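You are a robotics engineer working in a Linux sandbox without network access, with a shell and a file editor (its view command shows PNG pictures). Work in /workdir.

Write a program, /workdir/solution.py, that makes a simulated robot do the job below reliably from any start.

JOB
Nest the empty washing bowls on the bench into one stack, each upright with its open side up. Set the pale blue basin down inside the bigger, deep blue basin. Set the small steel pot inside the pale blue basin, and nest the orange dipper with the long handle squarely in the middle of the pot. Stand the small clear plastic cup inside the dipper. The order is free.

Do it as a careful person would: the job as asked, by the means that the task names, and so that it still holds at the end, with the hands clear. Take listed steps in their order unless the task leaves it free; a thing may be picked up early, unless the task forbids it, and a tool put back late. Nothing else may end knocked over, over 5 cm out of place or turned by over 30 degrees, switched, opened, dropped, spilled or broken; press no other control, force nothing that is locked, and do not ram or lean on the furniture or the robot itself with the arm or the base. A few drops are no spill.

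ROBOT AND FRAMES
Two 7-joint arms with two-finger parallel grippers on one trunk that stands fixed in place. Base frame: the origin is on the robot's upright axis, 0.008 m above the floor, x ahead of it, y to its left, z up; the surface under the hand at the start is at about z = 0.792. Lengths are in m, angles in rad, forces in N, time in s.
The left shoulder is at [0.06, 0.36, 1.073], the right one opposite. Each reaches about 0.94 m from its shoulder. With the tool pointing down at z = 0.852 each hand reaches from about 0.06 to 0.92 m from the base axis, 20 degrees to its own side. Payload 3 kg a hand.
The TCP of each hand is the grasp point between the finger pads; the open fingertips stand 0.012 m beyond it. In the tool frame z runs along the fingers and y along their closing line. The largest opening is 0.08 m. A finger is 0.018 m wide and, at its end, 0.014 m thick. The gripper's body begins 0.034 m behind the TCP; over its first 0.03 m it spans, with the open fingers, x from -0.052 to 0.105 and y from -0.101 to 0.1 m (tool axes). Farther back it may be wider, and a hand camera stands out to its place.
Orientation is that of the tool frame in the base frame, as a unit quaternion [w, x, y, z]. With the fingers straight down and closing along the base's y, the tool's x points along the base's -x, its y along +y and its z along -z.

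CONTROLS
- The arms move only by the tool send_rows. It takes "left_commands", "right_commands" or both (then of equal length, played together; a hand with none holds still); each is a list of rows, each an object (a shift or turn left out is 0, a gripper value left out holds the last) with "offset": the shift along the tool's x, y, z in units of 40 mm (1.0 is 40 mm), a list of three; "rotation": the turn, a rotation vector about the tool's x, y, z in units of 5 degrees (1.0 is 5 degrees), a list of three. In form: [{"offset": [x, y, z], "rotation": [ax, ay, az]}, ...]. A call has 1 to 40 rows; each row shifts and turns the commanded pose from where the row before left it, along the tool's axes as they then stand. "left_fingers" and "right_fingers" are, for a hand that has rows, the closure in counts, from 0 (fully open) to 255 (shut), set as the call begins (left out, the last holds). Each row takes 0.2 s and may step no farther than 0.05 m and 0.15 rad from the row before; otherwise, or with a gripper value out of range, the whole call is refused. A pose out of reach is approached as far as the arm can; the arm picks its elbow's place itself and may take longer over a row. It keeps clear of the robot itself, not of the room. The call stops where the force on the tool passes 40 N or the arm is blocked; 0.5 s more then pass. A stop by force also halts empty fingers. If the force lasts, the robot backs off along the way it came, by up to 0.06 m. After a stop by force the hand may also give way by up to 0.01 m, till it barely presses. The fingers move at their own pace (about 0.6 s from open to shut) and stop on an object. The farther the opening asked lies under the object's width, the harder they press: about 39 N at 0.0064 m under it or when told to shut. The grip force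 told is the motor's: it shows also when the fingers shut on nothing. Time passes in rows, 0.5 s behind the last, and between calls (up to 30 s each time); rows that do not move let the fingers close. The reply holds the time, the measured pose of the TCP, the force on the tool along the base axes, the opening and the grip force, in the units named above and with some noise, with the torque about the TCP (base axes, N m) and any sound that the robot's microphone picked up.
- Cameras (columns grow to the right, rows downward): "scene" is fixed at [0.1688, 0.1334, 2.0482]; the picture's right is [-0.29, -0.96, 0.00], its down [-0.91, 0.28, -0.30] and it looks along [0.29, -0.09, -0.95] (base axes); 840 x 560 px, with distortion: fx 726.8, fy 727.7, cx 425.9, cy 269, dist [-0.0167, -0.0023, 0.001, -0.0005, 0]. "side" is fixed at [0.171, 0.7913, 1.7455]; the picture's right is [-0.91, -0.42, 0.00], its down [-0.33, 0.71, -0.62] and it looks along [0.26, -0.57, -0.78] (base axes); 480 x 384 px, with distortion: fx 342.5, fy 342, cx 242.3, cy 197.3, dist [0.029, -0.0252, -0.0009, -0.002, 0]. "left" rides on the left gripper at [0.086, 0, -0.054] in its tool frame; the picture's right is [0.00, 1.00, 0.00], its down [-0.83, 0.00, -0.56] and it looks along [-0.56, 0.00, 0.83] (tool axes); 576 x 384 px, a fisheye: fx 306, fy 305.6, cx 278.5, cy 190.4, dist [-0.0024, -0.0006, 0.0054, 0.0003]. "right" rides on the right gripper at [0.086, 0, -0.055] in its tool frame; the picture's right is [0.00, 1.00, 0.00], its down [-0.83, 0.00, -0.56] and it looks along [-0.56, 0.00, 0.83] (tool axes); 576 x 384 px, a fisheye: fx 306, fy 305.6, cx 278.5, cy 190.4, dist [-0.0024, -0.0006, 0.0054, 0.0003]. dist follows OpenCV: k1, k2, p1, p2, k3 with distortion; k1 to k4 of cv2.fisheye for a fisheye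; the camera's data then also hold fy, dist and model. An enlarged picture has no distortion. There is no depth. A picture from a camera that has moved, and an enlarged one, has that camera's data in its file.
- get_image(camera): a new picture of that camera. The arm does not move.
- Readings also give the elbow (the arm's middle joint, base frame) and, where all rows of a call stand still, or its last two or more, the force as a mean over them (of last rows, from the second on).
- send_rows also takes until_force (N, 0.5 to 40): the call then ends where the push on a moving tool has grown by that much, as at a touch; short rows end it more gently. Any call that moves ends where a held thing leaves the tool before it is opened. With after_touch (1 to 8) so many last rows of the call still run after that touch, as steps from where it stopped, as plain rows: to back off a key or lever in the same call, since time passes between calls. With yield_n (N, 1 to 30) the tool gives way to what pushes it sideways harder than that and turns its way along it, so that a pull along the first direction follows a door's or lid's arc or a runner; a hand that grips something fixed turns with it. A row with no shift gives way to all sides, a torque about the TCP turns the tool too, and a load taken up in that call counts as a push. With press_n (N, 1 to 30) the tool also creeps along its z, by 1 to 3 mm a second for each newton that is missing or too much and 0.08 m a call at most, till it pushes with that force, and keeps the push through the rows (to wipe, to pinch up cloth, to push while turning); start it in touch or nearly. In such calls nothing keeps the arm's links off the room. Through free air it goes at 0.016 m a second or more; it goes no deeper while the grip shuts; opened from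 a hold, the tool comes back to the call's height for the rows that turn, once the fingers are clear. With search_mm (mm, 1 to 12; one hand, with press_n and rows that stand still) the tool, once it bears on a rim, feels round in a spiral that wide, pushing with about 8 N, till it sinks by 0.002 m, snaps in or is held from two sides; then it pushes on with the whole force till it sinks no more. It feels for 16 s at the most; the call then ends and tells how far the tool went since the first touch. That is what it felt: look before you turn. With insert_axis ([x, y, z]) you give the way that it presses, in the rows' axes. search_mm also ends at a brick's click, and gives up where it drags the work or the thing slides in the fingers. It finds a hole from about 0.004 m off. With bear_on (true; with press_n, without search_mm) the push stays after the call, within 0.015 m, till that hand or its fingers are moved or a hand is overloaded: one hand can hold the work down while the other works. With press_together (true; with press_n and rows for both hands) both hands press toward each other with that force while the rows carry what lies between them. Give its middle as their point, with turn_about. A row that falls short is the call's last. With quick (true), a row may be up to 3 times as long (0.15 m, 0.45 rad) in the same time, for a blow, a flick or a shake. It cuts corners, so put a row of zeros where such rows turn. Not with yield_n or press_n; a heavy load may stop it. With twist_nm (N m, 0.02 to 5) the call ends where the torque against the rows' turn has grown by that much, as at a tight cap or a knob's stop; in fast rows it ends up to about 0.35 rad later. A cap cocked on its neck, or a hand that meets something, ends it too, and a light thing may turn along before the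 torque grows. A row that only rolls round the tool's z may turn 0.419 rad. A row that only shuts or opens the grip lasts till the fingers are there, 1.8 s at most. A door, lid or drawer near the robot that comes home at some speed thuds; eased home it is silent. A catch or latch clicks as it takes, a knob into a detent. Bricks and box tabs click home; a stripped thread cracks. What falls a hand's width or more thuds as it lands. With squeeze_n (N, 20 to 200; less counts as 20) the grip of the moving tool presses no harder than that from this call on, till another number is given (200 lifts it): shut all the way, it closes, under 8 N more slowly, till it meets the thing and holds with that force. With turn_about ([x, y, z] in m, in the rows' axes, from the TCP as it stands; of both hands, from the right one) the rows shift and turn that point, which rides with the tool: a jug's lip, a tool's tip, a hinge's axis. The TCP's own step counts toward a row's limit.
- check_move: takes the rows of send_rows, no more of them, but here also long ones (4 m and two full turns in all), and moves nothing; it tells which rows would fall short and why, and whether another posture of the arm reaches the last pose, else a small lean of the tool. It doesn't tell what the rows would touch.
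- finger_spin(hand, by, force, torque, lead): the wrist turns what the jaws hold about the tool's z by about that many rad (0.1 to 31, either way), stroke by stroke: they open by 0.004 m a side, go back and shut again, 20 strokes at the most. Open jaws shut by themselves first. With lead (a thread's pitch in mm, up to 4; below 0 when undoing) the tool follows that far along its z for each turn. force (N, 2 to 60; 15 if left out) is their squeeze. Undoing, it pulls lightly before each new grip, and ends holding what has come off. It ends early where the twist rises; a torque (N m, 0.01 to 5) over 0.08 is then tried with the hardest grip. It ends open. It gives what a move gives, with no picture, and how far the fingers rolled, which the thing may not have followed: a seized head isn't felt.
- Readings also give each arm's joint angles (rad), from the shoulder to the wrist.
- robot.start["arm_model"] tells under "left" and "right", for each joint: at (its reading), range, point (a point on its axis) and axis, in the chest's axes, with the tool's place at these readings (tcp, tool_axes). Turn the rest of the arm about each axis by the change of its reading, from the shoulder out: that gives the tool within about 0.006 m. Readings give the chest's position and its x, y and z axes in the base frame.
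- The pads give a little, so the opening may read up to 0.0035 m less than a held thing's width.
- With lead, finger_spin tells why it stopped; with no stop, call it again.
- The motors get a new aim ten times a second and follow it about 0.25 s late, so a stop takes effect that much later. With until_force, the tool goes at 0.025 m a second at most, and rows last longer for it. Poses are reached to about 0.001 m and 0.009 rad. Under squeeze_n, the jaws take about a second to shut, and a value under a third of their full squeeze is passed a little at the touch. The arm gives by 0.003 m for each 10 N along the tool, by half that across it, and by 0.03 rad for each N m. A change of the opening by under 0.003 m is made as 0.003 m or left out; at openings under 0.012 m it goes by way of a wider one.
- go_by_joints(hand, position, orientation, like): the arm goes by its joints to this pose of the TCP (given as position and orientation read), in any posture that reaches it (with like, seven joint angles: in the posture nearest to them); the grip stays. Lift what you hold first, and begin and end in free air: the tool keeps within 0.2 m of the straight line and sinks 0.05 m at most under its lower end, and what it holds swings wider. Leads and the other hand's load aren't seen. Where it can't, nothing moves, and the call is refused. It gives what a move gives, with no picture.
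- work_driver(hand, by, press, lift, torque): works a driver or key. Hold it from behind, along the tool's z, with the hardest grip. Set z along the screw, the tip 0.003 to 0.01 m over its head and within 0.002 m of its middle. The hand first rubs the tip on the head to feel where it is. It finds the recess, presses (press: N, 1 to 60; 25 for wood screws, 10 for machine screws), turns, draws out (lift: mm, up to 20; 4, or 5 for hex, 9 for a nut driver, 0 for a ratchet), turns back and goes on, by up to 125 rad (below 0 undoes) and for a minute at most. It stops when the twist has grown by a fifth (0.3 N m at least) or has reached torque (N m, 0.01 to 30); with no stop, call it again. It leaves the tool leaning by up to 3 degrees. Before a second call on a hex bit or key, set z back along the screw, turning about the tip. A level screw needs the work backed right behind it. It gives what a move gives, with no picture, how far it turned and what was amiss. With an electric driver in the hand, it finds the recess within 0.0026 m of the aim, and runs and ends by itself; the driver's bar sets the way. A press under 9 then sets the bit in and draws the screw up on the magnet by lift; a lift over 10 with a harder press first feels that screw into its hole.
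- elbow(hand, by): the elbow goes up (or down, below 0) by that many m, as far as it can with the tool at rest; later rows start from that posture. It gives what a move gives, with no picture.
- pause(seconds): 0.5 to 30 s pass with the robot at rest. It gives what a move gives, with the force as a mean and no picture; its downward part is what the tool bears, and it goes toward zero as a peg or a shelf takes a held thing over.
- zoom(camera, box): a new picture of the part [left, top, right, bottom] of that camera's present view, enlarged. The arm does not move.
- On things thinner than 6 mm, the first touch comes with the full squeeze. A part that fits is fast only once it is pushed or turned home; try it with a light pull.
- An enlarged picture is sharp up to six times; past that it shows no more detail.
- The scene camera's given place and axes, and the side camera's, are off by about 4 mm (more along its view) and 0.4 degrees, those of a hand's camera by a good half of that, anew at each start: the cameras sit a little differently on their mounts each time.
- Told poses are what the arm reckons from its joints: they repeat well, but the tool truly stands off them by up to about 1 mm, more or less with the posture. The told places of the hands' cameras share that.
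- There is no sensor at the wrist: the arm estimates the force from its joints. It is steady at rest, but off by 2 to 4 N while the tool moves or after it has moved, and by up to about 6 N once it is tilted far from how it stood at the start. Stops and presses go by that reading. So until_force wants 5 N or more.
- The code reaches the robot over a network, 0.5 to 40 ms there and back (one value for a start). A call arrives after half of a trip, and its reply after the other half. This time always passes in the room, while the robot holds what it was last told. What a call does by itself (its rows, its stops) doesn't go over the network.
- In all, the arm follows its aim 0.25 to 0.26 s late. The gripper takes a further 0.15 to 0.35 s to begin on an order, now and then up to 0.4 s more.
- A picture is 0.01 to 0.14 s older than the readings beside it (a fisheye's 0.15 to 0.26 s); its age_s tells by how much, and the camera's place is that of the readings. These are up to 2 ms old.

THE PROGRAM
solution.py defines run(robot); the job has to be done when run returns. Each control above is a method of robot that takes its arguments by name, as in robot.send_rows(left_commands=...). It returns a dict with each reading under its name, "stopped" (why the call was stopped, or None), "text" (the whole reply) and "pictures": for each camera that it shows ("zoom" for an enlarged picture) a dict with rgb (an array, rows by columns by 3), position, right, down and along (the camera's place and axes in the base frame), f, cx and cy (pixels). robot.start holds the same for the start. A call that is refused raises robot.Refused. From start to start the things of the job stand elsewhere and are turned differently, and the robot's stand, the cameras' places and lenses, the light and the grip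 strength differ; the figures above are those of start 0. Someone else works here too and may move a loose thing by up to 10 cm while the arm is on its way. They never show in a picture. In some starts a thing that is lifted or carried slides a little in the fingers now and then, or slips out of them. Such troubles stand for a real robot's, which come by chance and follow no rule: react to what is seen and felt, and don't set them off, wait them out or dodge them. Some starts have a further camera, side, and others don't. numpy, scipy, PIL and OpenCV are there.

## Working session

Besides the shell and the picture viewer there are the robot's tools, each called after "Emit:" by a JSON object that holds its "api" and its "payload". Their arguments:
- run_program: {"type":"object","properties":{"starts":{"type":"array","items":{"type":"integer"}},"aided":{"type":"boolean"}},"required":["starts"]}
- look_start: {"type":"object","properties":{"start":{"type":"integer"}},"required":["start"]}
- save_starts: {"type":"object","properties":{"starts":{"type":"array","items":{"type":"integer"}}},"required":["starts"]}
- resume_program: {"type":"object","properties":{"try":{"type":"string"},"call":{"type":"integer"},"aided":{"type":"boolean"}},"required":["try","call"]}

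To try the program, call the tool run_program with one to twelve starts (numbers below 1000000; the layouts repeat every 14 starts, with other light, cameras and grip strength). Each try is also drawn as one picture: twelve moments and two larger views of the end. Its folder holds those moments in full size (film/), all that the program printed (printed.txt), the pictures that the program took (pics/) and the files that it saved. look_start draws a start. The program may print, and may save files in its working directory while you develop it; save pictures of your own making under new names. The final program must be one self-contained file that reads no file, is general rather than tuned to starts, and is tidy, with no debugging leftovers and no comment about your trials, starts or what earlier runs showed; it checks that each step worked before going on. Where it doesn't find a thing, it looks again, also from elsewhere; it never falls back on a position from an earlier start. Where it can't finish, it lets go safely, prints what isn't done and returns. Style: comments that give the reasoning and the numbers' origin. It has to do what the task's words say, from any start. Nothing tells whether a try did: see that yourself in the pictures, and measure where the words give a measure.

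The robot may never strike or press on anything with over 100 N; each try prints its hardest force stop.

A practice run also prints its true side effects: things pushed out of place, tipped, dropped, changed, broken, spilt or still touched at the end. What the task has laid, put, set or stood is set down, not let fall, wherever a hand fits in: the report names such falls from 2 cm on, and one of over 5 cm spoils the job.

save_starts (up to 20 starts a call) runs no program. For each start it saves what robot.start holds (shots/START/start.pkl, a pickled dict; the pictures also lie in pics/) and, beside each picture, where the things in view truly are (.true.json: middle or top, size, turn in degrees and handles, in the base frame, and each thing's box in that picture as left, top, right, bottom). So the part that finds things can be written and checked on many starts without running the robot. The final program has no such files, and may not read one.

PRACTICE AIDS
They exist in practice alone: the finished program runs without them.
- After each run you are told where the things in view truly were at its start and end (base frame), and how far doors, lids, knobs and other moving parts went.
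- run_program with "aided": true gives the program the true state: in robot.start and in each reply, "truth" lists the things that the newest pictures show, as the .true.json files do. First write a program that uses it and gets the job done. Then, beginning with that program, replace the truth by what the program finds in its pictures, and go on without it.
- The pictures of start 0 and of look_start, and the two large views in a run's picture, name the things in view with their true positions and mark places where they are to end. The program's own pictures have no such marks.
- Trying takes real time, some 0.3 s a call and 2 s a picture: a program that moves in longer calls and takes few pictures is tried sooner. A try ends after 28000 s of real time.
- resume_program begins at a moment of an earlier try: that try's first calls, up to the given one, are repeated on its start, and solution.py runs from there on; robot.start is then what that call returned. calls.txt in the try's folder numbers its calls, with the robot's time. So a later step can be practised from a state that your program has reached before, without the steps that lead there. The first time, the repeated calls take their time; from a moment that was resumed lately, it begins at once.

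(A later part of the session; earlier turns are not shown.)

```bash
cd /workdir && cat dev/src/04*.py dev/src/05*.py
```

```text
# ---------------------------------------------------------------------------------------------
# Moving
# ---------------------------------------------------------------------------------------------

# Lengths of a 0.2 s row. Even a blind hit at the near pace stays far under 100 N.
FREE_PACE, NEAR_PACE, TOUCH_PACE = 0.035, 0.014, 0.004
TOUCH = 6  # N; the arm's estimate of the force wanders by up to 4 N while it moves
WIDE_OPEN = 0.08


class Setback(Exception):
    """A step did not go as planned, so the state of the work has to be looked at again."""


class Arm:
    """One arm with its gripper and its camera."""

    def __init__(self, robot, side):
        self.robot, self.side = robot, side
        start = robot.start
        self.shoulder = np.add(start["chest position"],
                               np.dot(start["arm_model"][side]["point"][0], start["chest axes"]))
        self.outward = np.sign(self.shoulder[1])
        self.mount_error = np.zeros(3)
        self.rest_joints = None
        self._read(start)

    def _read(self, reply):
        w, x, y, z = reply[self.side + "_orientation"]
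        self.pose = (shift(*reply[self.side + "_position"])
                     @ turn(*Rotation.from_quat([x, y, z, w]).as_rotvec()))
        self.opening = reply[self.side + "_opening"]
        self.joints = list(reply[self.side + "_joint angles"])

    def _to_shoulder(self, poses):
        return apply(inverse(poses), self.shoulder[None])[..., 0, :]

    def _twist(self, poses):
        """The last joint's angle from mid-range; the hand is mounted 45 degrees off it."""
        return wrap(heading(self._to_shoulder(poses)) + self.outward * 45 * DEG)

    def wrist(self, poses):
        """By the arm's model it lies 0.207 m behind the TCP and 0.088 m toward the shoulder."""
        offsets = 0.088 * unit(level(self._to_shoulder(poses))) - 0.207 * UP
        return apply(poses, offsets[..., None, :])[..., 0, :]

    def strain(self, poses):
        """A cost that is about 0 for easy poses and infinite for those out of reach.

        The straight arm spans 0.72 m to the wrist, and the last joint turns 164 degrees either way.
        """
        span, twist = length(self.wrist(poses) - self.shoulder), self._twist(poses)
        cost = (np.maximum(np.abs(span - 0.5) - 0.12, 0) / 0.06) ** 2 + (twist / (130 * DEG)) ** 4
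        return np.where((span < 0.712) & (np.abs(twist) < 150 * DEG), cost, np.inf)

    def line(self, start, end, pace=FREE_PACE, turn_pace=0.14):
        """Poses along a straight line; the hand turns the way round that its last joint allows."""
        whole = end[:3, :3] @ start[:3, :3].T
        yaw = np.arctan2(whole[1, 0] - whole[0, 1], whole[0, 0] + whole[1, 1])
        if abs(yaw) > 20 * DEG:
            before, after = (self._twist(pose) + heading(pose[:3, 3] - self.shoulder)
                             for pose in (start, end))
            yaw = after - before + wrap(yaw - (after - before))
        lean = turn_between(turn(z=yaw) @ start, end)
        count = 1 + int(max(length((end - start)[:3, 3]) / pace,
                            (abs(yaw) + length(lean)) / turn_pace))
        shares = np.arange(1, count + 1) / count
        poses = turn(z=yaw * shares) @ start @ turn(*np.outer(lean, shares))
        poses[:, :3, 3] = start[:3, 3] + np.outer(shares, (end - start)[:3, 3])
        return list(poses)

    def _rows(self, waypoints, pace, turn_pace):
        poses = [self.pose]
        for waypoint in waypoints:
            poses += self.line(poses[-1], waypoint, pace, turn_pace)
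        return [{"offset": ((inverse(a) @ b)[:3, 3] / 0.04).tolist(),
                 "rotation": (turn_between(a, b) / (5 * DEG)).tolist()}
                for a, b in zip(poses, poses[1:])]

    def _send(self, rows, **options):
        """Play rows, 40 to a call; gives the reason if the robot stopped them."""
        for first in range(0, len(rows), 40):
            reply = self.robot.send_rows(**{self.side + "_commands": rows[first:first + 40]},
                                         **options)
            self._read(reply)
            if reply["stopped"]:
                return reply["stopped"]
        return None

    def reaches(self, *waypoints):
        rows = self._rows(waypoints, 0.3, 1.0)
        try:
            reply = self.robot.check_move(**{self.side + "_commands": rows})
        except self.robot.Refused:
            return False
        return "fall short" not in reply["text"]

    def move(self, *waypoints, pace=FREE_PACE):
        # A picture is up to 0.26 s old; after two still rows it shows the hand at rest.
        stopped = self._send(self._rows(waypoints, pace, min(0.14, 10 * pace)) + [{}] * 2)
        if stopped or length((self.pose - waypoints[-1])[:3, 3]) > 0.012:
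            raise Setback(f"the {self.side} hand did not arrive: {stopped or 'it fell short'}")

    def feel(self, pose):
        """Move slowly; gives whether a touch ended the move."""
        stopped = self._send(self._rows([pose], TOUCH_PACE, 0.04), until_force=TOUCH)
        if stopped and "as was asked" not in stopped:
            raise Setback(f"the {self.side} hand was stopped: {stopped}")
        return bool(stopped)

    def settle(self):
        """Take up the same posture at every rest.

        Otherwise each round trip winds the shoulder on a little, until the arm loses its reach.
        """
        if self.rest_joints is None:
            self.rest_joints = self.joints
        if not np.allclose(self.joints, self.rest_joints, atol=0.2):
            x, y, z, w = Rotation.from_matrix(self.pose[:3, :3]).as_quat().tolist()
            self._read(self.robot.go_by_joints(hand=self.side, position=self.pose[:3, 3].tolist(),
                                               orientation=[w, x, y, z], like=self.rest_joints))

    @property
    def holds_something(self):
        """For shut jaws: empty they read 0, on the thinnest wall nearly 3 mm."""
        return self.opening > 0.001

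    def set_jaws(self, opening, squeeze=200):
        # Four still rows and the call's last 0.5 s cover the gripper's delay and its stroke.
        self._send([{}] * 4, squeeze_n=squeeze,
                   **{self.side + "_fingers": round(255 * (1 - opening / WIDE_OPEN))})

    def release(self, opening):
        """Open to the given width, but by 3 mm a side at least."""
        self.set_jaws(min(max(opening, self.opening + 0.006), WIDE_OPEN))

    def look(self):
        picture = self.robot.get_image(camera=self.side)["pictures"][self.side]
        return View(picture, self.pose, self.opening, self.mount_error)


# ---------------------------------------------------------------------------------------------
# Planning
# ---------------------------------------------------------------------------------------------

@dataclass(frozen=True)
class Handling:
    """How a bowl is taken and set into the one beneath it."""
    depth: float  # of the grip under the rim
    gap: float  # opening of the jaws on the bench
    stack_gap: float  # and in the stack, where the bowl beneath leaves no room for more
    squeeze: float  # N; 200 is the full grip, 20 the lightest
    offsets: tuple  # how far it may end from the middle of the bowl beneath, least and most
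    tip: float = 0.0  # it is lowered with the pinched side raised, to make room for the hand
    aside: float = 0.0  # and this far off the middle, away from the hand


# The dipper's handle reaches 0.02 m farther than the pale basin's wall allows at its height, so
# the dipper can stand squarely in the pot only if the pot stands off the basin's middle.
POT_OFFSET = 0.027

HANDLING = {
    PALE: Handling(0.014, 0.044, 0.044, 200, (0, 0.045), tip=15 * DEG, aside=-0.012),
    POT: Handling(0.015, 0.030, 0.030, 200, (0.019, 0.050), tip=4 * DEG),
    DIPPER: Handling(0.015, 0.030, 0.026, 200, (0, 0.008)),
    CUP: Handling(0.004, WIDE_OPEN, 0.066, 20, (0, 0.028)),
}

# The hand does not fit between the two basins' walls. So once the pale basin rests on its far
# foot edge, the hand rolls inward round the rim as it lowers the near side: (tip, aside, roll).
LOWERING = ((8 * DEG, 0.0, 24 * DEG), (5 * DEG, 0.004, 35 * DEG), (3 * DEG, 0.006, 43 * DEG),
            (1 * DEG, 0.008, 53 * DEG))

TRAVEL = 0.28  # over the bench: above every rim and bottle, with the wrist under the wall shelf
HOVER = shift(z=-0.05)  # back from a grip, where the fingertips are some 2 cm clear of the rim
YAWS = turn(z=np.arange(0, 360, 15) * DEG)
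NEST, STAND, LAY = "nest", "stand", "lay"

HAND_BLOCKS = [block((-0.022, 0.022), (-0.101, 0.101), (-0.100, -0.034)),  # the body's ends
               block((-0.032, 0.032), (-0.070, 0.070), (-0.125, -0.034)),  # its middle
               block((-0.052, 0.105), (-0.022, 0.022), (-0.085, -0.034)),  # the camera's mount
               block((-0.050, 0.050), (-0.050, 0.050), (-0.290, -0.100))]  # the wrist


def hand_points(opening):
    """Points every 5 mm along the hand's edges, which join corners that differ in one index bit."""
    edges = [(corners[i], corners[i | bit]) for corners in finger_blocks(opening) + HAND_BLOCKS
             for i in range(8) for bit in (1, 2, 4) if not i & bit]
    return np.concatenate([np.linspace(a, b, 2 + int(length(b - a) / 0.005)) for a, b in edges])


def room(poses, points, bowls, bench=-np.inf):
    """For each pose of some points: their least distance to the bowls and the bench."""
    # Many of the planner's choices share a pose, since the bowls are round.
    distinct, index = np.unique(poses.reshape(-1, 16).round(5) + 0.0, axis=0, return_inverse=True)
    least = []
    for first in range(0, len(distinct), 100):
        placed = apply(distinct[first:first + 100].reshape(-1, 4, 4), points)
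        gaps = [placed[..., 2] - bench] + [bowl.distance(placed) for bowl in bowls]
        least.append(np.min(gaps, axis=(0, 2)))
    return np.concatenate(least)[index].reshape(poses.shape[:-2])


def tightness(gaps):
    """A cost for passing things closely; under 3 mm the cameras' error could mean a touch."""
    return np.where(gaps > 0.003, (np.maximum(0.02 - gaps, 0) / 0.008) ** 2, np.inf)


def cheapest(costs):
    """Indices of a few finite costs to try in turn: the best ones, then ever less alike ones."""
    order = np.argsort(costs, axis=None)[:np.isfinite(costs).sum()]
    return [np.unravel_index(order[rank], costs.shape)
            for rank in 2 ** np.arange(12) - 1 if rank < len(order)]


@dataclass(frozen=True, eq=False)
class Grips:
    """Ways to take a bowl, as tool poses in its frame."""
    picks: np.ndarray  # while the jaws shut
    holds: np.ndarray  # once it hangs in them
    costs: np.ndarray


def combinations_of(*degrees):
    return (np.ravel(values) * DEG for values in np.meshgrid(*degrees))


def on_wall(bowl, around, z):
    """Frames on a bowl's wall, with x pointing out of it and z up along it."""
    return (turn(z=around) @ shift(bowl.scale * bowl.shape.radius_at(z), 0, bowl.scale * z)
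            @ turn(y=np.arctan(bowl.shape.slope)))


def pinches(bowl):
    """Grips on the wall, with one finger inside and one outside.

    Pitching the hand about its closing line lengthens the reach or gets at a fallen bowl. Rolling
    it inward gets it past a neighbour; the bowl then swings into line as it is lifted.
    """
    around, side, pitch, roll = combinations_of(range(0, 360, 15), (-90, 90), range(-45, 46, 15),
                                                (0, 12, 24))
    wall = on_wall(bowl, around, bowl.shape.height - HANDLING[bowl.shape].depth)
    jaws = turn(z=side) @ DOWN @ turn(y=pitch)
    return Grips(wall @ turn(y=-roll) @ jaws, wall @ jaws, (np.abs(pitch) + 2 * roll) / (8 * DEG))


def clasps(bowl):
    """Grips on the outside of the cup, which is the one bowl that fits between the jaws.

    They go across whichever end is nearer to the hand. Where a neighbour leaves no room for that,
    a lying cup can also be taken from its floor to its rim.
    """
    around, pitch = combinations_of(range(0, 360, 15), range(-180, 180, 10))
    half = bowl.scale * bowl.shape.height / 2
    z = half + (half - HANDLING[bowl.shape].depth) * np.clip(2 * np.cos(pitch), -1, 1)
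    across = (turn(z=around) @ shift(z=z - 0.004 * np.sin(2 * np.abs(pitch))) @ DOWN @ turn(y=pitch)
              @ shift(z=-0.004 * np.abs(np.sin(pitch))))
    around, side = combinations_of(range(0, 360, 15), (-90, 90))
    along = on_wall(bowl, around, half) @ shift(-0.008) @ turn(y=-90 * DEG) @ turn(z=side)
    grips = np.concatenate([across, along])
    return Grips(grips, grips, np.append(np.abs(pitch) / (8 * DEG), np.full(len(along), 25)))


def tipped(bowl, holds, tip, aside, roll=0.0):
    """Tool poses, in the frame of the bowl's goal, that hold it tipped onto its far foot edge."""
    tcp = np.moveaxis(holds[..., :3, 3], -1, 0)
    toward_hand = turn(z=heading(holds[..., :3, 3]))
    foot = bowl.scale * bowl.shape.foot
    tipping = toward_hand @ shift(-aside - foot) @ turn(y=-tip) @ shift(foot) @ inverse(toward_hand)
    rolling = shift(*tcp) @ toward_hand @ turn(y=-roll) @ inverse(toward_hand) @ shift(*-tcp)
    return tipping @ rolling @ holds


class Planner:
    """Rates grips and places by how much room they leave and how easily an arm gets there.

    A bowl's aim is to NEST in the stack or, for a change of grip, to STAND or LAY on the bench.
    """

    def __init__(self, scene, arms):
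        self.scene, self.arms = scene, arms

    def high(self, poses):
        return at_height(poses, self.scene.bench + TRAVEL)

    def nearest_arm(self, place):
        return min(self.arms, key=lambda arm: length(arm.shoulder - place))

    def goals(self, bowl, aim):
        """Poses for a bowl to end in, which differ only in how it is turned."""
        if aim == NEST:
            return self._stack_goals(bowl.shape)
        turns = YAWS if aim == STAND else (YAWS[:, None] @ turn(y=90 * DEG) @ YAWS)
        poses = turns.reshape(-1, 4, 4) @ shift(z=-bowl.shape.height / 2)
        x, y, _ = self._free_spot(bowl)
        return shift(x, y, self.scene.bench - apply(poses, bowl.skin())[..., 2].min(1)) @ poses

    def _stack_goals(self, shape):
        bowls, turns = self.scene.bowls, YAWS
        place = bowls[beneath(shape)].place
        if shape is POT:
            # The handle will point toward the arm that brings the dipper: the shortest reach.
            shoulder = self.nearest_arm(bowls.get(DIPPER, bowls[POT]).place).shoulder
            place = place + POT_OFFSET * unit(level(place - shoulder))
        if shape is DIPPER:  # the handle points across the pale basin's middle
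            turns = turn(z=heading(bowls[PALE].place - place) + np.array([0, -10, 10]) * DEG)
        x, y, _ = place
        return shift(x, y, self.scene.support(shape, x, y)) @ turns

    def _free_spot(self, bowl):
        """A spot between those that the bowls have left, since no other things stand there."""
        scene = self.scene
        left = [scene.first_seen[shape].place for shape in (PALE, POT, DIPPER)
                if shape in scene.first_seen]
        spots = np.array([a + share * (b - a) for share in (0.5, 0.25, 0.75, 0.0, 1.0)
                          for a, b in zip(left, np.roll(left, -1, 0))])
        gaps = room(at_height(shift(*spots.T), scene.bench), bowl.skin(), scene.others(bowl.shape))
        return spots[np.argmax(np.minimum(gaps, 0.12))]  # the first with room for the hand

    def tools(self, bowl, holds, aim):
        """The tool's poses at the goals, for each goal and each of the holds."""
        how = HANDLING[bowl.shape]
        if aim == NEST:
            holds = tipped(bowl, holds, how.tip, how.aside)
        return self.goals(bowl, aim)[:, None] @ holds

    def _effort(self, arm, poses):
        """The cost of getting an arm down to the poses.

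        Its wrist is some 0.14 m thick, and with the hand leaning by more than 55 degrees the
        forearm comes down among the things on the bench.
        """
        gaps = self.scene.bowls[BIG].distance(arm.wrist(poses)) - 0.07
        cost = arm.strain(poses) + arm.strain(self.high(poses)) + tightness(gaps)
        return np.where(-poses[..., 2, 2] > np.cos(55 * DEG), cost, np.inf)

    def _pick_costs(self, bowl, picks):
        scene, hand = self.scene, hand_points(HANDLING[bowl.shape].gap)
        way_in = np.array([picks, picks @ shift(z=-0.02), picks @ HOVER])
        way_down = shift(z=np.array([[0.04], [0.08]])) @ way_in[-1]
        gaps = room(np.concatenate([way_in, way_down]), hand, scene.others(bowl.shape), scene.bench)
        return np.where(room(way_in, hand, [bowl]).min(0) > 0.002, tightness(gaps.min(0)), np.inf)

    def _put_costs(self, bowl, holds, aim, starts, arms):
        """The tool's poses at the goals, and for each arm the cost of going there from starts."""
        scene, how = self.scene, HANDLING[bowl.shape]
        puts = self.tools(bowl, holds, aim)
        # In the stack the fingers need no margin for the last 5 mm of their opening stroke.
        hand = hand_points(how.stack_gap - 0.01 if aim == NEST else how.gap)
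        costs = (tightness(room(puts, hand, scene.others(bowl.shape), scene.bench))
                 + 0.2 * np.linalg.norm((puts - starts)[..., :3, :3], axis=(-2, -1)))
        stages = [puts]
        if aim == NEST and bowl.shape is PALE:
            stages.append(self.goals(bowl, aim)[:, None] @ tipped(bowl, holds, *LOWERING[-1]))
        return puts, np.array([costs + self._effort(arm, np.array(stages)).max(0) for arm in arms])

    def ways_to_pick(self, bowl, aims):
        """Yields arm, hold and the tool's poses for picking and putting, the easiest first."""
        grips = clasps(bowl) if bowl.shape is CUP else pinches(bowl)
        costs = grips.costs + self._pick_costs(bowl, bowl.pose @ grips.picks)
        usable = np.isfinite(costs)
        if not usable.any():
            return
        picks, holds = bowl.pose @ grips.picks[usable], grips.holds[usable]
        costs = np.array([costs[usable] + self._effort(arm, picks) for arm in self.arms])
        for aim in aims:
            puts, put_costs = self._put_costs(bowl, holds, aim, picks, self.arms)
            for arm, goal, grip in cheapest(costs[:, None] + put_costs):
                yield self.arms[arm], holds[grip], picks[grip], puts[goal, grip]

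    def ways_to_put(self, arm, bowl, hold, aims):
        """Yields aim, index of the goal and the tool's pose for a held bowl, the easiest first."""
        for aim in aims:
            puts, costs = self._put_costs(bowl, hold[None], aim, arm.pose, [arm])
            for _, goal, _ in cheapest(costs):
                yield aim, goal, puts[goal, 0]
```

```bash
cd /workdir && cat dev/src/06*.py; cat dev/wrap.py; cat dev/lg.sh; cat dev/jmax.sh; cat dev/sub.py
```

```text
# ---------------------------------------------------------------------------------------------
# The job
# ---------------------------------------------------------------------------------------------

LOOKING = DOWN @ turn(y=15 * DEG)  # the hand camera then looks nearly straight down

# Where each hand looks from (ahead, to its own side, over the bench); the second round is for
# what the first did not show.
VIEWPOINTS = (((0.45, 0.55, 0.385), (0.45, 0.15, 0.385)),
              ((0.36, 0.78, 0.32), (0.62, 0.38, 0.30), (0.36, 0.05, 0.32)))

MAX_STEPS = 50  # the job takes 9 when nothing goes wrong, righting a fallen cup 6 more


@dataclass(eq=False)
class Load:
    """A bowl in a hand; hold is the tool's pose in the bowl's frame."""
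    arm: Arm
    shape: Shape
    hold: np.ndarray
    aims: tuple
    tries: int = 0


class Job:
    def __init__(self, robot):
        self.mishaps = (Setback, robot.Refused)
        self.arms = [Arm(robot, "left"), Arm(robot, "right")]
        self.scene = Scene()
        self.planner = Planner(self.scene, self.arms)
        self.load = None
        self.set_down = set()  # the bowls that a hand has lowered into the stack

    # Getting about. One arm works at a time, while the other waits at its side.

    def rise(self, arm):
        high = self.planner.high(arm.pose)
        if arm.pose[2, 3] < high[2, 3] - 0.01:
            arm.move(high, pace=NEAR_PACE)

    def travel(self, arm, pose):
        self.rise(arm)
        arm.move(pose)

    def park(self, arm):
        """Wait at the side, with the camera looking across the bench."""
        pose = (shift(0.36, 0.58 * arm.outward, self.scene.bench + 0.35)
                @ turn(z=-70 * DEG * arm.outward) @ DOWN @ turn(y=-25 * DEG))
        if not np.allclose(arm.pose, pose, atol=0.02):
            self.travel(arm, pose)
            arm.settle()

    def other(self, arm):
        return self.arms[1 - self.arms.index(arm)]

    def make_way_for(self, arm):
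        self.park(self.other(arm))

    # Looking

    def look_from(self, arm, poses):
        self.make_way_for(arm)
        views = []
        for pose in poses:
            self.travel(arm, pose)
            if arm.opening < 0.06:
                arm.set_jaws(WIDE_OPEN)  # shut fingers stand in the middle of the view
            views.append(arm.look())
        if arm.mount_error.any():
            return views
        arm.mount_error = mount_error(views)
        return [View(view.picture, view.tool, view.opening, arm.mount_error) for view in views]

    def look_at(self, arm, place, sides=(-0.08, 0.08)):
        """Views from either side of a place, far enough apart to show depth and tilt."""
        away = level(place - arm.shoulder)
        facing = shift(*arm.shoulder) @ turn(z=heading(away))
        reach = np.clip(length(away), 0.35, 0.63)
        poses = facing @ shift(reach, np.array(sides)) @ LOOKING
        return self.look_from(arm, self.planner.high(poses))

    def survey(self):
        """Find every bowl, from further viewpoints if the first ones don't show it."""
        scene, views, missing = self.scene, [], ORDER
        for viewpoints in VIEWPOINTS:
            x, y, z = np.transpose(viewpoints)
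            for arm in self.arms:
                views += self.look_from(arm, shift(x, arm.outward * y, scene.bench + z) @ LOOKING)
            # What was lost is most likely near where it was lost; the rest may stand anywhere.
            for means in ((self.confirm, self.look_for, scene.find) if scene.first_seen
                          else (scene.find, self.look_for)):
                missing = [shape for shape in missing if not means(shape, views)]
            if not missing:
                return

    def confirm(self, shape, views):
        """Whether a bowl still is about where it was. If it isn't, it counts as lost."""
        scene = self.scene
        # Under the dipper the pot is hidden, and the dipper's outline would pass for the pot's.
        hidden = (shape is POT and POT in self.set_down
                  and (DIPPER not in scene.bowls or self.is_in_big(DIPPER)))
        if shape in scene.bowls and not hidden and not scene.track(shape, views):
            scene.lose(shape)
        return shape in scene.bowls

    def look_for(self, shape, views):
        """Look closely where a bowl was last seen, then where it seems to lie.

        Gives whether it is found. Among so many poses, chance fits come up to the fair mark.
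        """
        if shape not in self.scene.last_seen:
            return False
        bowl = self.scene.last_seen[shape]
        for _ in range(3):
            place = bowl.middle
            views = views + self.look_at(self.planner.nearest_arm(place), place, (-0.12, 0, 0.12))
            bowl = self.scene.search_fallen(shape, views)
            if length(level(bowl.middle - place)) < 0.1:
                break
        found = bowl.match > (FAIR + GOOD) / 2
        if found:
            self.scene.accept(bowl)
        return found

    def look_at_load(self):
        """Measure how the bowl hangs in the fingers; gives the views and whether it has slid."""
        scene, load = self.scene, self.load
        guess = replace(scene.bowls[load.shape], pose=load.arm.pose @ inverse(load.hold))
        scene.bowls[load.shape] = guess
        if not load.arm.holds_something:
            self.load = None
            scene.lose(load.shape)
            raise Setback(f"the {load.shape.name} is not in the fingers")
        tool, views = load.arm.pose, [load.arm.look()]
        if load.shape is PALE:  # it overfills its own hand's picture and hides the big basin
            views.append(self.other(load.arm).look())
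        matcher = Matcher(load.shape, views, scene.others(load.shape))
        # Between the pads it can shift and turn a little, but hardly move along the closing line.
        spread = np.array([0.002, 0.0005, 0.003, 0.05, 0.05, 0.06, 0])
        bowl = matcher.refine(guess, spread, COARSE, tool)
        if bowl.match < FAIR:
            bowl = matcher.refine(guess, 4 * spread, (20, *COARSE), tool)
        if bowl.match < FAIR:
            load.aims = (STAND, LAY)  # not knowing how it hangs, take it anew
            return views, True
        scene.bowls[load.shape] = bowl
        load.hold = inverse(bowl.pose) @ tool
        return views, bowl.pose[:3, 2] @ guess.pose[:3, 2] < np.cos(8 * DEG)

    # Picking and putting

    def pick(self, shape, aims):
        """Take a bowl in a grip that also serves its aim; gives False if there is none."""
        high, bowl = self.planner.high, self.scene.bowls[shape]
        for arm, hold, pick, put in self.planner.ways_to_pick(bowl, aims):
            self.make_way_for(arm)
            if arm.reaches(high(pick @ HOVER), pick, high(pick), high(put), put):
                break
        else:
            return False
        self.reach_for(arm, shape, inverse(bowl.pose) @ pick)
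        self.set_down.discard(shape)
        self.load = Load(arm, shape, hold, aims)
        arm.set_jaws(0, HANDLING[shape].squeeze)
        if arm.holds_something:
            self.scene.last_seen.pop(shape, None)
        arm.move(shift(*self.way_out(self.scene.bowls[shape])) @ arm.pose, pace=NEAR_PACE)
        return True

    def reach_for(self, arm, shape, grip):
        """Bring the open jaws to a grip, measuring the bowl anew on the way."""
        bowls = self.scene.bowls
        planned = bowls[shape].pose @ grip
        arm.set_jaws(HANDLING[shape].gap)
        self.travel(arm, self.planner.high(planned @ HOVER))
        views = []
        for _ in ("from high up", "from close by"):
            views.append(arm.look())
            seen = self.scene.track(shape, views)
            pose = bowls[shape].pose @ grip
            if length((pose - planned)[:3, 3]) > 0.015:
                raise Setback(f"the {shape.name} has been moved")
            arm.move(pose @ HOVER, pace=NEAR_PACE)
        if not seen:
            raise Setback(f"the {shape.name} is not where it was")
        if arm.feel(pose):
            arm.move(pose @ HOVER, pace=NEAR_PACE)
            raise Setback(f"the hand met something on its way to the {shape.name}")

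    def way_out(self, bowl):
        """The first short lift, which also draws a bowl out from under the big basin's rim."""
        big = self.scene.bowls[BIG]
        if self.is_in_big(bowl.shape):
            return 0.03 * UP
        nearest = length(level(apply(bowl.pose, bowl.skin()) - big.place)).min()
        overlap = big.scale * (BIG.rim + BIG.lip) + 0.012 - nearest
        return 0.03 * UP + max(overlap, 0) * unit(level(bowl.middle - big.place))

    def carry(self, end):
        """Take the load to above the end pose, no higher than it takes to clear every rim.

        It passes 6 cm over the bench and 3.5 cm over a bowl, and climbs on a ramp before one.
        """
        scene, load = self.scene, self.load
        poses = np.array([load.arm.pose] + load.arm.line(load.arm.pose, end))
        points = apply(poses, np.concatenate([apply(inverse(load.hold), scene.bowls[load.shape].skin()),
                                              hand_points(load.arm.opening)]))
        ground = scene.bench + 0.06
        for other in scene.others(load.shape):
            skin = apply(other.pose, other.skin())
            beside = length(level(points - other.middle)) - length(level(skin - other.middle)).max()
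            ground = np.maximum(ground, skin[:, 2].max() + 0.035 - 1.5 * np.maximum(beside - 0.04, 0))
        load.arm.move(*(shift(z=(ground - points[..., 2]).max(1)) @ poses))

    def put(self):
        """Set the load into the stack or, if it can't go there as it is held, on the bench."""
        scene, planner, load = self.scene, self.planner, self.load
        arm, shape, how = load.arm, load.shape, HANDLING[load.shape]
        load.tries += 1
        if load.tries > 3:
            load.aims = (STAND, LAY)
        self.look_at_load()
        for aim, goal, end in planner.ways_to_put(arm, scene.bowls[shape], load.hold, load.aims):
            if load.tries < 6 and arm.reaches(planner.high(arm.pose), planner.high(end), end):
                break
        else:
            self.let_go()
            raise Setback(f"no place for the {shape.name} is within reach")
        self.carry(planner.goals(scene.bowls[shape], aim)[goal] @ load.hold)

        # One picture shows both the load and the bowl beneath, so the camera's errors cancel.
        for close_by in (False, True):
            views, slid = self.look_at_load()
            if aim == NEST and slid:
                raise Setback(f"the {shape.name} has slid in the fingers")
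            if aim == NEST and not scene.track(beneath(shape), views) and not close_by:
                raise Setback(f"the {beneath(shape).name} is not in sight")
            end = planner.tools(scene.bowls[shape], load.hold[None], aim)[goal, 0]
            arm.move(shift(z=0.06) @ end, pace=NEAR_PACE)

        # The cameras tell the height to some 4 mm, so the last bit goes by touch.
        arm.feel(shift(z=-0.008) @ end)
        if not arm.holds_something or aim == NEST and arm.pose[2, 3] > end[2, 3] + 0.012:
            raise Setback(f"the {shape.name} did not get down to its place")
        bowl = replace(scene.bowls[shape], pose=planner.goals(scene.bowls[shape], aim)[goal], match=0)
        if aim == NEST and shape is PALE:
            arm.set_jaws(0, 20)  # lightly, so that the rim can turn between the pads
            arm.move(*(bowl.pose @ tipped(bowl, load.hold, *stage) for stage in LOWERING), pace=0.006)
        arm.release(how.stack_gap if aim == NEST else how.gap)
        self.load, scene.bowls[shape] = None, bowl
        if aim == NEST:
            self.set_down.add(shape)
        else:
            arm.move(arm.pose @ HOVER, pace=NEAR_PACE)
        self.check_put(arm, bowl, aim)

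    def check_put(self, arm, bowl, aim):
        """Measure where the bowl has come to stand, and those in the stack beneath it."""
        views = self.look_at(arm, bowl.middle)
        for shape in ORDER[:ORDER.index(bowl.shape) + 1] if aim == NEST else [bowl.shape]:
            if not self.confirm(shape, views):
                raise Setback(f"the {shape.name} is not where it was put")

    def let_go(self):
        """Lower the load where it is, until it touches, and open the jaws."""
        load, self.load = self.load, None
        self.scene.lose(load.shape)
        load.arm.feel(at_height(load.arm.pose, self.scene.bench + 0.015))
        load.arm.release(HANDLING[load.shape].gap)

    # Deciding

    def is_in_big(self, shape):
        bowls = self.scene.bowls
        if shape not in bowls:
            return False
        x, y, z = bowls[BIG].local(bowls[shape].middle[None])[0]
        return np.hypot(x, y) < BIG.radius_at(z)

    def is_nested(self, shape):
        bowl, under = (self.scene.bowls.get(each) for each in (shape, beneath(shape)))
        if bowl is None or under is None:
            return False
        offset, (least, most) = bowl.place - under.place, HANDLING[shape].offsets
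        return (is_upright(bowl) and abs(offset[2] - FLOOR) < 0.015
                and least <= length(level(offset)) <= most)

    def undone(self):
        """The lowest bowl that is not yet in its place, and all that belong above it."""
        return list(itertools.dropwhile(
            lambda shape: shape in self.set_down and self.is_nested(shape), ORDER[1:]))

    def pick_next(self):
        """Pick what brings the stack on; gives False if nothing does."""
        undone = self.undone()
        if not undone or not {BIG, undone[0]} <= self.scene.bowls.keys():
            return False
        # What has fallen into the stack comes out first. Where the hand can't get at it, the
        # stack is taken down from the top until it can.
        inside = [shape for shape in (CUP, DIPPER, POT) if self.is_in_big(shape)]
        strays = set(inside) & set(undone)
        for shape in inside if strays else undone[:1]:
            is_next = shape is undone[0] and strays <= {shape}
            if self.pick(shape, (NEST, STAND, LAY) if is_next else (STAND, LAY)):
                return True
            if is_next and self.is_nested(shape):  # it slipped into place, where no hand fits
                self.set_down.add(shape)
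                return True
        return False

    def work(self):
        unsure = True
        for _ in range(MAX_STEPS):
            try:
                if self.load:
                    self.put()
                elif unsure:
                    self.survey()
                    unsure = False
                elif not self.pick_next():
                    return
            except self.mishaps as mishap:
                print(f"Looking again: {mishap}")
                unsure = True

    def withdraw(self):
        """Leave both hands empty and clear of the work."""
        for arm in self.arms:
            try:
                if self.load and self.load.arm is arm:
                    self.let_go()
                self.park(arm)
            except self.mishaps as mishap:
                print(f"Not done: the {arm.side} hand is not clear: {mishap}")


def run(robot):
    job = Job(robot)
    job.work()
    job.withdraw()
    for shape in job.undone():
        print(f"Not done: the {shape.name} is not nested in the {beneath(shape).name}.")


# ---- development wrapper: logs against the truth, saves the views ----
import pickle, time, contextlib, traceback, sys
def tilt_of(pose): return np.arccos(np.clip(pose[2, 2], -1, 1))
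_N={BIG:'big blue basin',PALE:'pale blue basin',POT:'steel pot',DIPPER:'orange water dipper',CUP:'clear dosing cup'}
class _Spy:
    def __init__(s,r):
        s.r=r; s.Refused=r.Refused; s.T={}; s.n=0; s.state=None; s.start=s.note(r.start)
    def note(s,o):
        for t in o.get('truth') or []: s.T[t['name']]=t
        if 'left_position' in o: s.state={k:v for k,v in o.items() if k not in('pictures','truth','text','arm_model')}
        return o
    def send_rows(s,**k):
        s.n+=1; o=s.note(s.r.send_rows(**k)); h='left' if 'left_commands' in k else 'right'
        print(f"#{s.n} t{o['clock']} {h[0]} n{len(k[h+'_commands'])}",{a:b for a,b in k.items() if 'commands' not in a} or '',np.round(o[h+'_position'],3),'F',o[h+'_wrist_force'],'op',o[h+'_opening'],o[h+'_grasp_force'],('STOP '+o['stopped'][:110]) if o['stopped'] else '','J',np.round(o[h+'_joint angles'][:3],1))
        return o
    def check_move(s,**k):
        s.n+=1; o=s.note(s.r.check_move(**k)); print(f'#{s.n} check',o['text'][:200]); return o
    def get_image(s,camera):
        s.n+=1; o=s.note(s.r.get_image(camera=camera))
        p=dict(o['pictures'][camera]); p.pop('rgb')
        pickle.dump(dict(p,truth=dict(s.T),state=s.state,camera=camera,n=s.n),open(f'v{s.n:03d}.pkl','wb')); print(f'#{s.n} pic',camera); return o
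    def __getattr__(s,name):
        def f(**k):
            s.n+=1; o=s.note(getattr(s.r,name)(**k)); print(f'#{s.n}',name,o[k['hand']+'_joint angles']); return o
        return f
def _err(b):
    if b is None: return 'none'
    t=_spy.T.get(_N[b.shape]); s=f"{b.shape.name[:6]} at {np.round(b.place,3)} tilt {tilt_of(b.pose)/DEG:.1f} s {b.scale:.3f} m {b.match:.2f}"
    if t:
        c=apply(b.pose,np.array([[0.053 if b.shape.handle else 0,0,t['size'][2]/2]]))[0]
        s+=f" | err {np.round((c-t['centre'])*1000,1)} truetilt {t['tilt']}"
    return s
def _hook(cls,name,show):
    f=getattr(cls,name)
    def g(self,*a,**k):
        t0=time.process_time()
        try: r=f(self,*a,**k)
        except Setback as e: print('   ',name,'SETBACK',e); raise
        print('   ',name,show(self,r,*a),f'({time.process_time()-t0:.1f}s)'); return r
    setattr(cls,name,g)
_hook(Scene,'find',lambda s,r,sh,*a:_err(s.bowls.get(sh))+f' bench {s.bench:.4f}')
_hook(Scene,'track',lambda s,r,sh,*a:_err(s.bowls.get(sh))+('' if r else ' UNSEEN'))
_hook(Matcher,'search',lambda s,r,*a:'   '+_err(r))
_hook(Job,'look_at_load',lambda s,r,*a:_err(s.scene.bowls[s.load.shape])+f' tcp r,z {np.hypot(*s.load.hold[:2,3]):.4f} {s.load.hold[2,3]:.4f}')
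_hook(Scene,'search_fallen',lambda s,r,sh,*a:_err(r))
_reach0=Job.reach_for
def _reach(self,arm,shape,grip):
    b=self.scene.bowls[shape]; P=b.pose@grip
    print(f"    PICK {shape.name} {arm.side} az {heading(P[:3,3]-b.place)/DEG:.0f} z {np.round(P[:3,2],2)} x {np.round(P[:3,0],2)} rel {np.round(grip[:3,2],2)}")
    return _reach0(self,arm,shape,grip)
Job.reach_for=_reach
_cp0=Job.check_put
def _cp(self,arm,bowl,aim):
    print(('Looking ' if aim!=NEST else '    ')+'PUT',bowl.shape.name,aim); return _cp0(self,arm,bowl,aim)
Job.check_put=_cp
_lal0=Job.look_at_load; _PEND=[]
def _lal(self):
    if not self.load.arm.holds_something: _PEND.append(self.load.shape)
    return _lal0(self)
Job.look_at_load=_lal
_survey0=Job.survey
def _survey(self):
    _survey0(self)
    while _PEND:
        sh=_PEND.pop(); t=_spy.T.get(_N[sh]); b=_spy.T.get(_N[BIG]); f=self.scene.bowls.get(sh)
        if t: print(f"Looking #{_spy.n} FELL {sh.name.split()[-1]} tilt {t['tilt']} r {np.hypot(*np.subtract(t['centre'],b['centre'])[:2]):.2f} up {t['centre'][2]-b['foot_top_z'][0]:.2f}", f"m {f.match:.2f} "+_err(f).split('|')[1].split('true')[0] if f else 'UNSEEN')
        else: print(f"Looking #{_spy.n} FELL",_err(f))
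Job.survey=_survey
_run=run
def run(robot):
    global _spy
    np.set_printoptions(suppress=True)
    _spy=_Spy(robot)
    with open('log.txt','w') as f, contextlib.redirect_stdout(f):
        try: _run(_spy)
        except Exception: traceback.print_exc(file=f); print('Not done: CRASH')
    L=[l.strip().replace('Looking again: the ','').replace('Looking ','').replace('hand did not arrive: stopped in row','')[:100].split('; the commanded')[0] for l in open('log.txt') if l.startswith(('Looking','Not done')) and 'forced' not in l and 'not in the fingers' not in l and 'left the tool' not in l]
    print(' | '.join(L if len(L)<16 else L[:12]+['...']+L[-3:]))
#!/bin/sh
# lg.sh RUN FROM TO
awk -v a="$2" -v b="$3" '/^#/{n=substr($1,2)+0} n>=a&&n<=b' /workdir/runs/$1/log.txt | grep -v " pic " | sed "s/'squeeze_n'/sq/; s/'until_force'/uf/; s/'left_fingers'/f/; s/'right_fingers'/f/; s/the force on the tool changed.*/TOUCH/; s/  */ /g" | cut -c1-160
#!/bin/sh
# largest |j1|,|j3| per run
for d in /workdir/runs/$1_*; do python3 - $d <<'P'
import sys,re
J=[list(map(float,m.split())) for m in re.findall(r'J \[([^\]]*)\]',open(sys.argv[1]+'/log.txt').read())]
print(sys.argv[1].split('start')[-1],'j1 %.1f..%.1f j3 %.1f..%.1f'%(min(j[0] for j in J),max(j[0] for j in J),min(j[2] for j in J),max(j[2] for j in J)),'resets',open(sys.argv[1]+'/log.txt').read().count('go_by'),end=' | ')
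P
done
def sub(f,a,b):
    p='/workdir/dev/'+(f if '/' in f or not f[0].isdigit() else 'src/'+f); s=open(p).read(); assert s.count(a)==1,(f,a,s.count(a)); open(p,'w').write(s.replace(a,b))
def cut(f,a,z,b):
    "replace from marker a up to (not including) marker z (None: the end)"
    p='/workdir/dev/'+(f if '/' in f or not f[0].isdigit() else 'src/'+f); s=open(p).read(); assert s.count(a)==1,(f,a,s.count(a)); i=s.index(a); j=s.index(z,i+1) if z else len(s); open(p,'w').write(s[:i]+b+s[j:])
```

```bash
cd /workdir; grep -h "PICK pale" runs/021_*/log.txt runs/022_*/log.txt | sed 's/.*rel//' | sort | uniq -c; cat dev/tcarry_pale.py
```

```text
      4  [ 0.37 -0.22 -0.9 ]
      9  [ 0.42 -0.11 -0.9 ]
      8  [ 0.43 -0.   -0.9 ]
      1  [-0.11 -0.42 -0.9 ]

VARIANTS=[(.024,6,.035),(.024,0,.035),(.019,6,.035),(.014,0,.035),(.014,6,.02),(.014,6,.035)]
def run(robot):
    np.set_printoptions(suppress=True,precision=0)
    job=Job(robot); job.survey(); a=job.arms[0]; job.make_way_for(a); home=job.scene.bowls[PALE].place
    def truth(): return [t for t in robot.get_image(camera='right')['truth'] if t['name'].startswith('pale')][0]
    for depth,phase,pace in VARIANTS:
        t=truth(); c=np.array(t['centre']); b=Bowl(PALE,shift(c[0],c[1],t['foot_top_z'][0]+.002),.994)
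        az=t['yaw']+phase+15*round((165-t['yaw']-phase)/15)
        G=b.pose@on_wall(b,az*DEG,PALE.height-depth)@turn(z=90*DEG)@DOWN
        a.set_jaws(.044); job.travel(a,job.planner.high(G@HOVER)); a.move(G@HOVER,pace=NEAR_PACE); hit=a.feel(G); a.set_jaws(0)
        G=shift(*level(home-c))@G; P=shift(z=.2)@G; Q=shift(.02,.38)@P; Q[:3,:3]=(turn(z=.55)@P)[:3,:3]
        out=f'{depth} {phase} {pace} hit {hit} op {a.opening}:'; last=None
        try:
            a.move(shift(z=.03)@a.pose,pace=NEAR_PACE); a.move(P)
            for i in range(20):
                a.move(P if i%2 else Q,pace=pace)
                if i%2==0: continue
                t=truth(); rel=1000*apply(inverse(a.pose),np.array([t['centre']]))[0]
                if last is None or np.abs(rel-last).max()>3: out+=f" [{i} {rel} t{t['tilt']} {a.opening}]"; last=rel
        except Setback as e:
            print(out,'LOST',i,str(e)[30:120]); return
        print(out,'kept'); a.move(shift(z=.04)@G,pace=NEAR_PACE); a.feel(shift(z=-.005)@G); a.release(.044); a.move(a.pose@HOVER,pace=NEAR_PACE)
```

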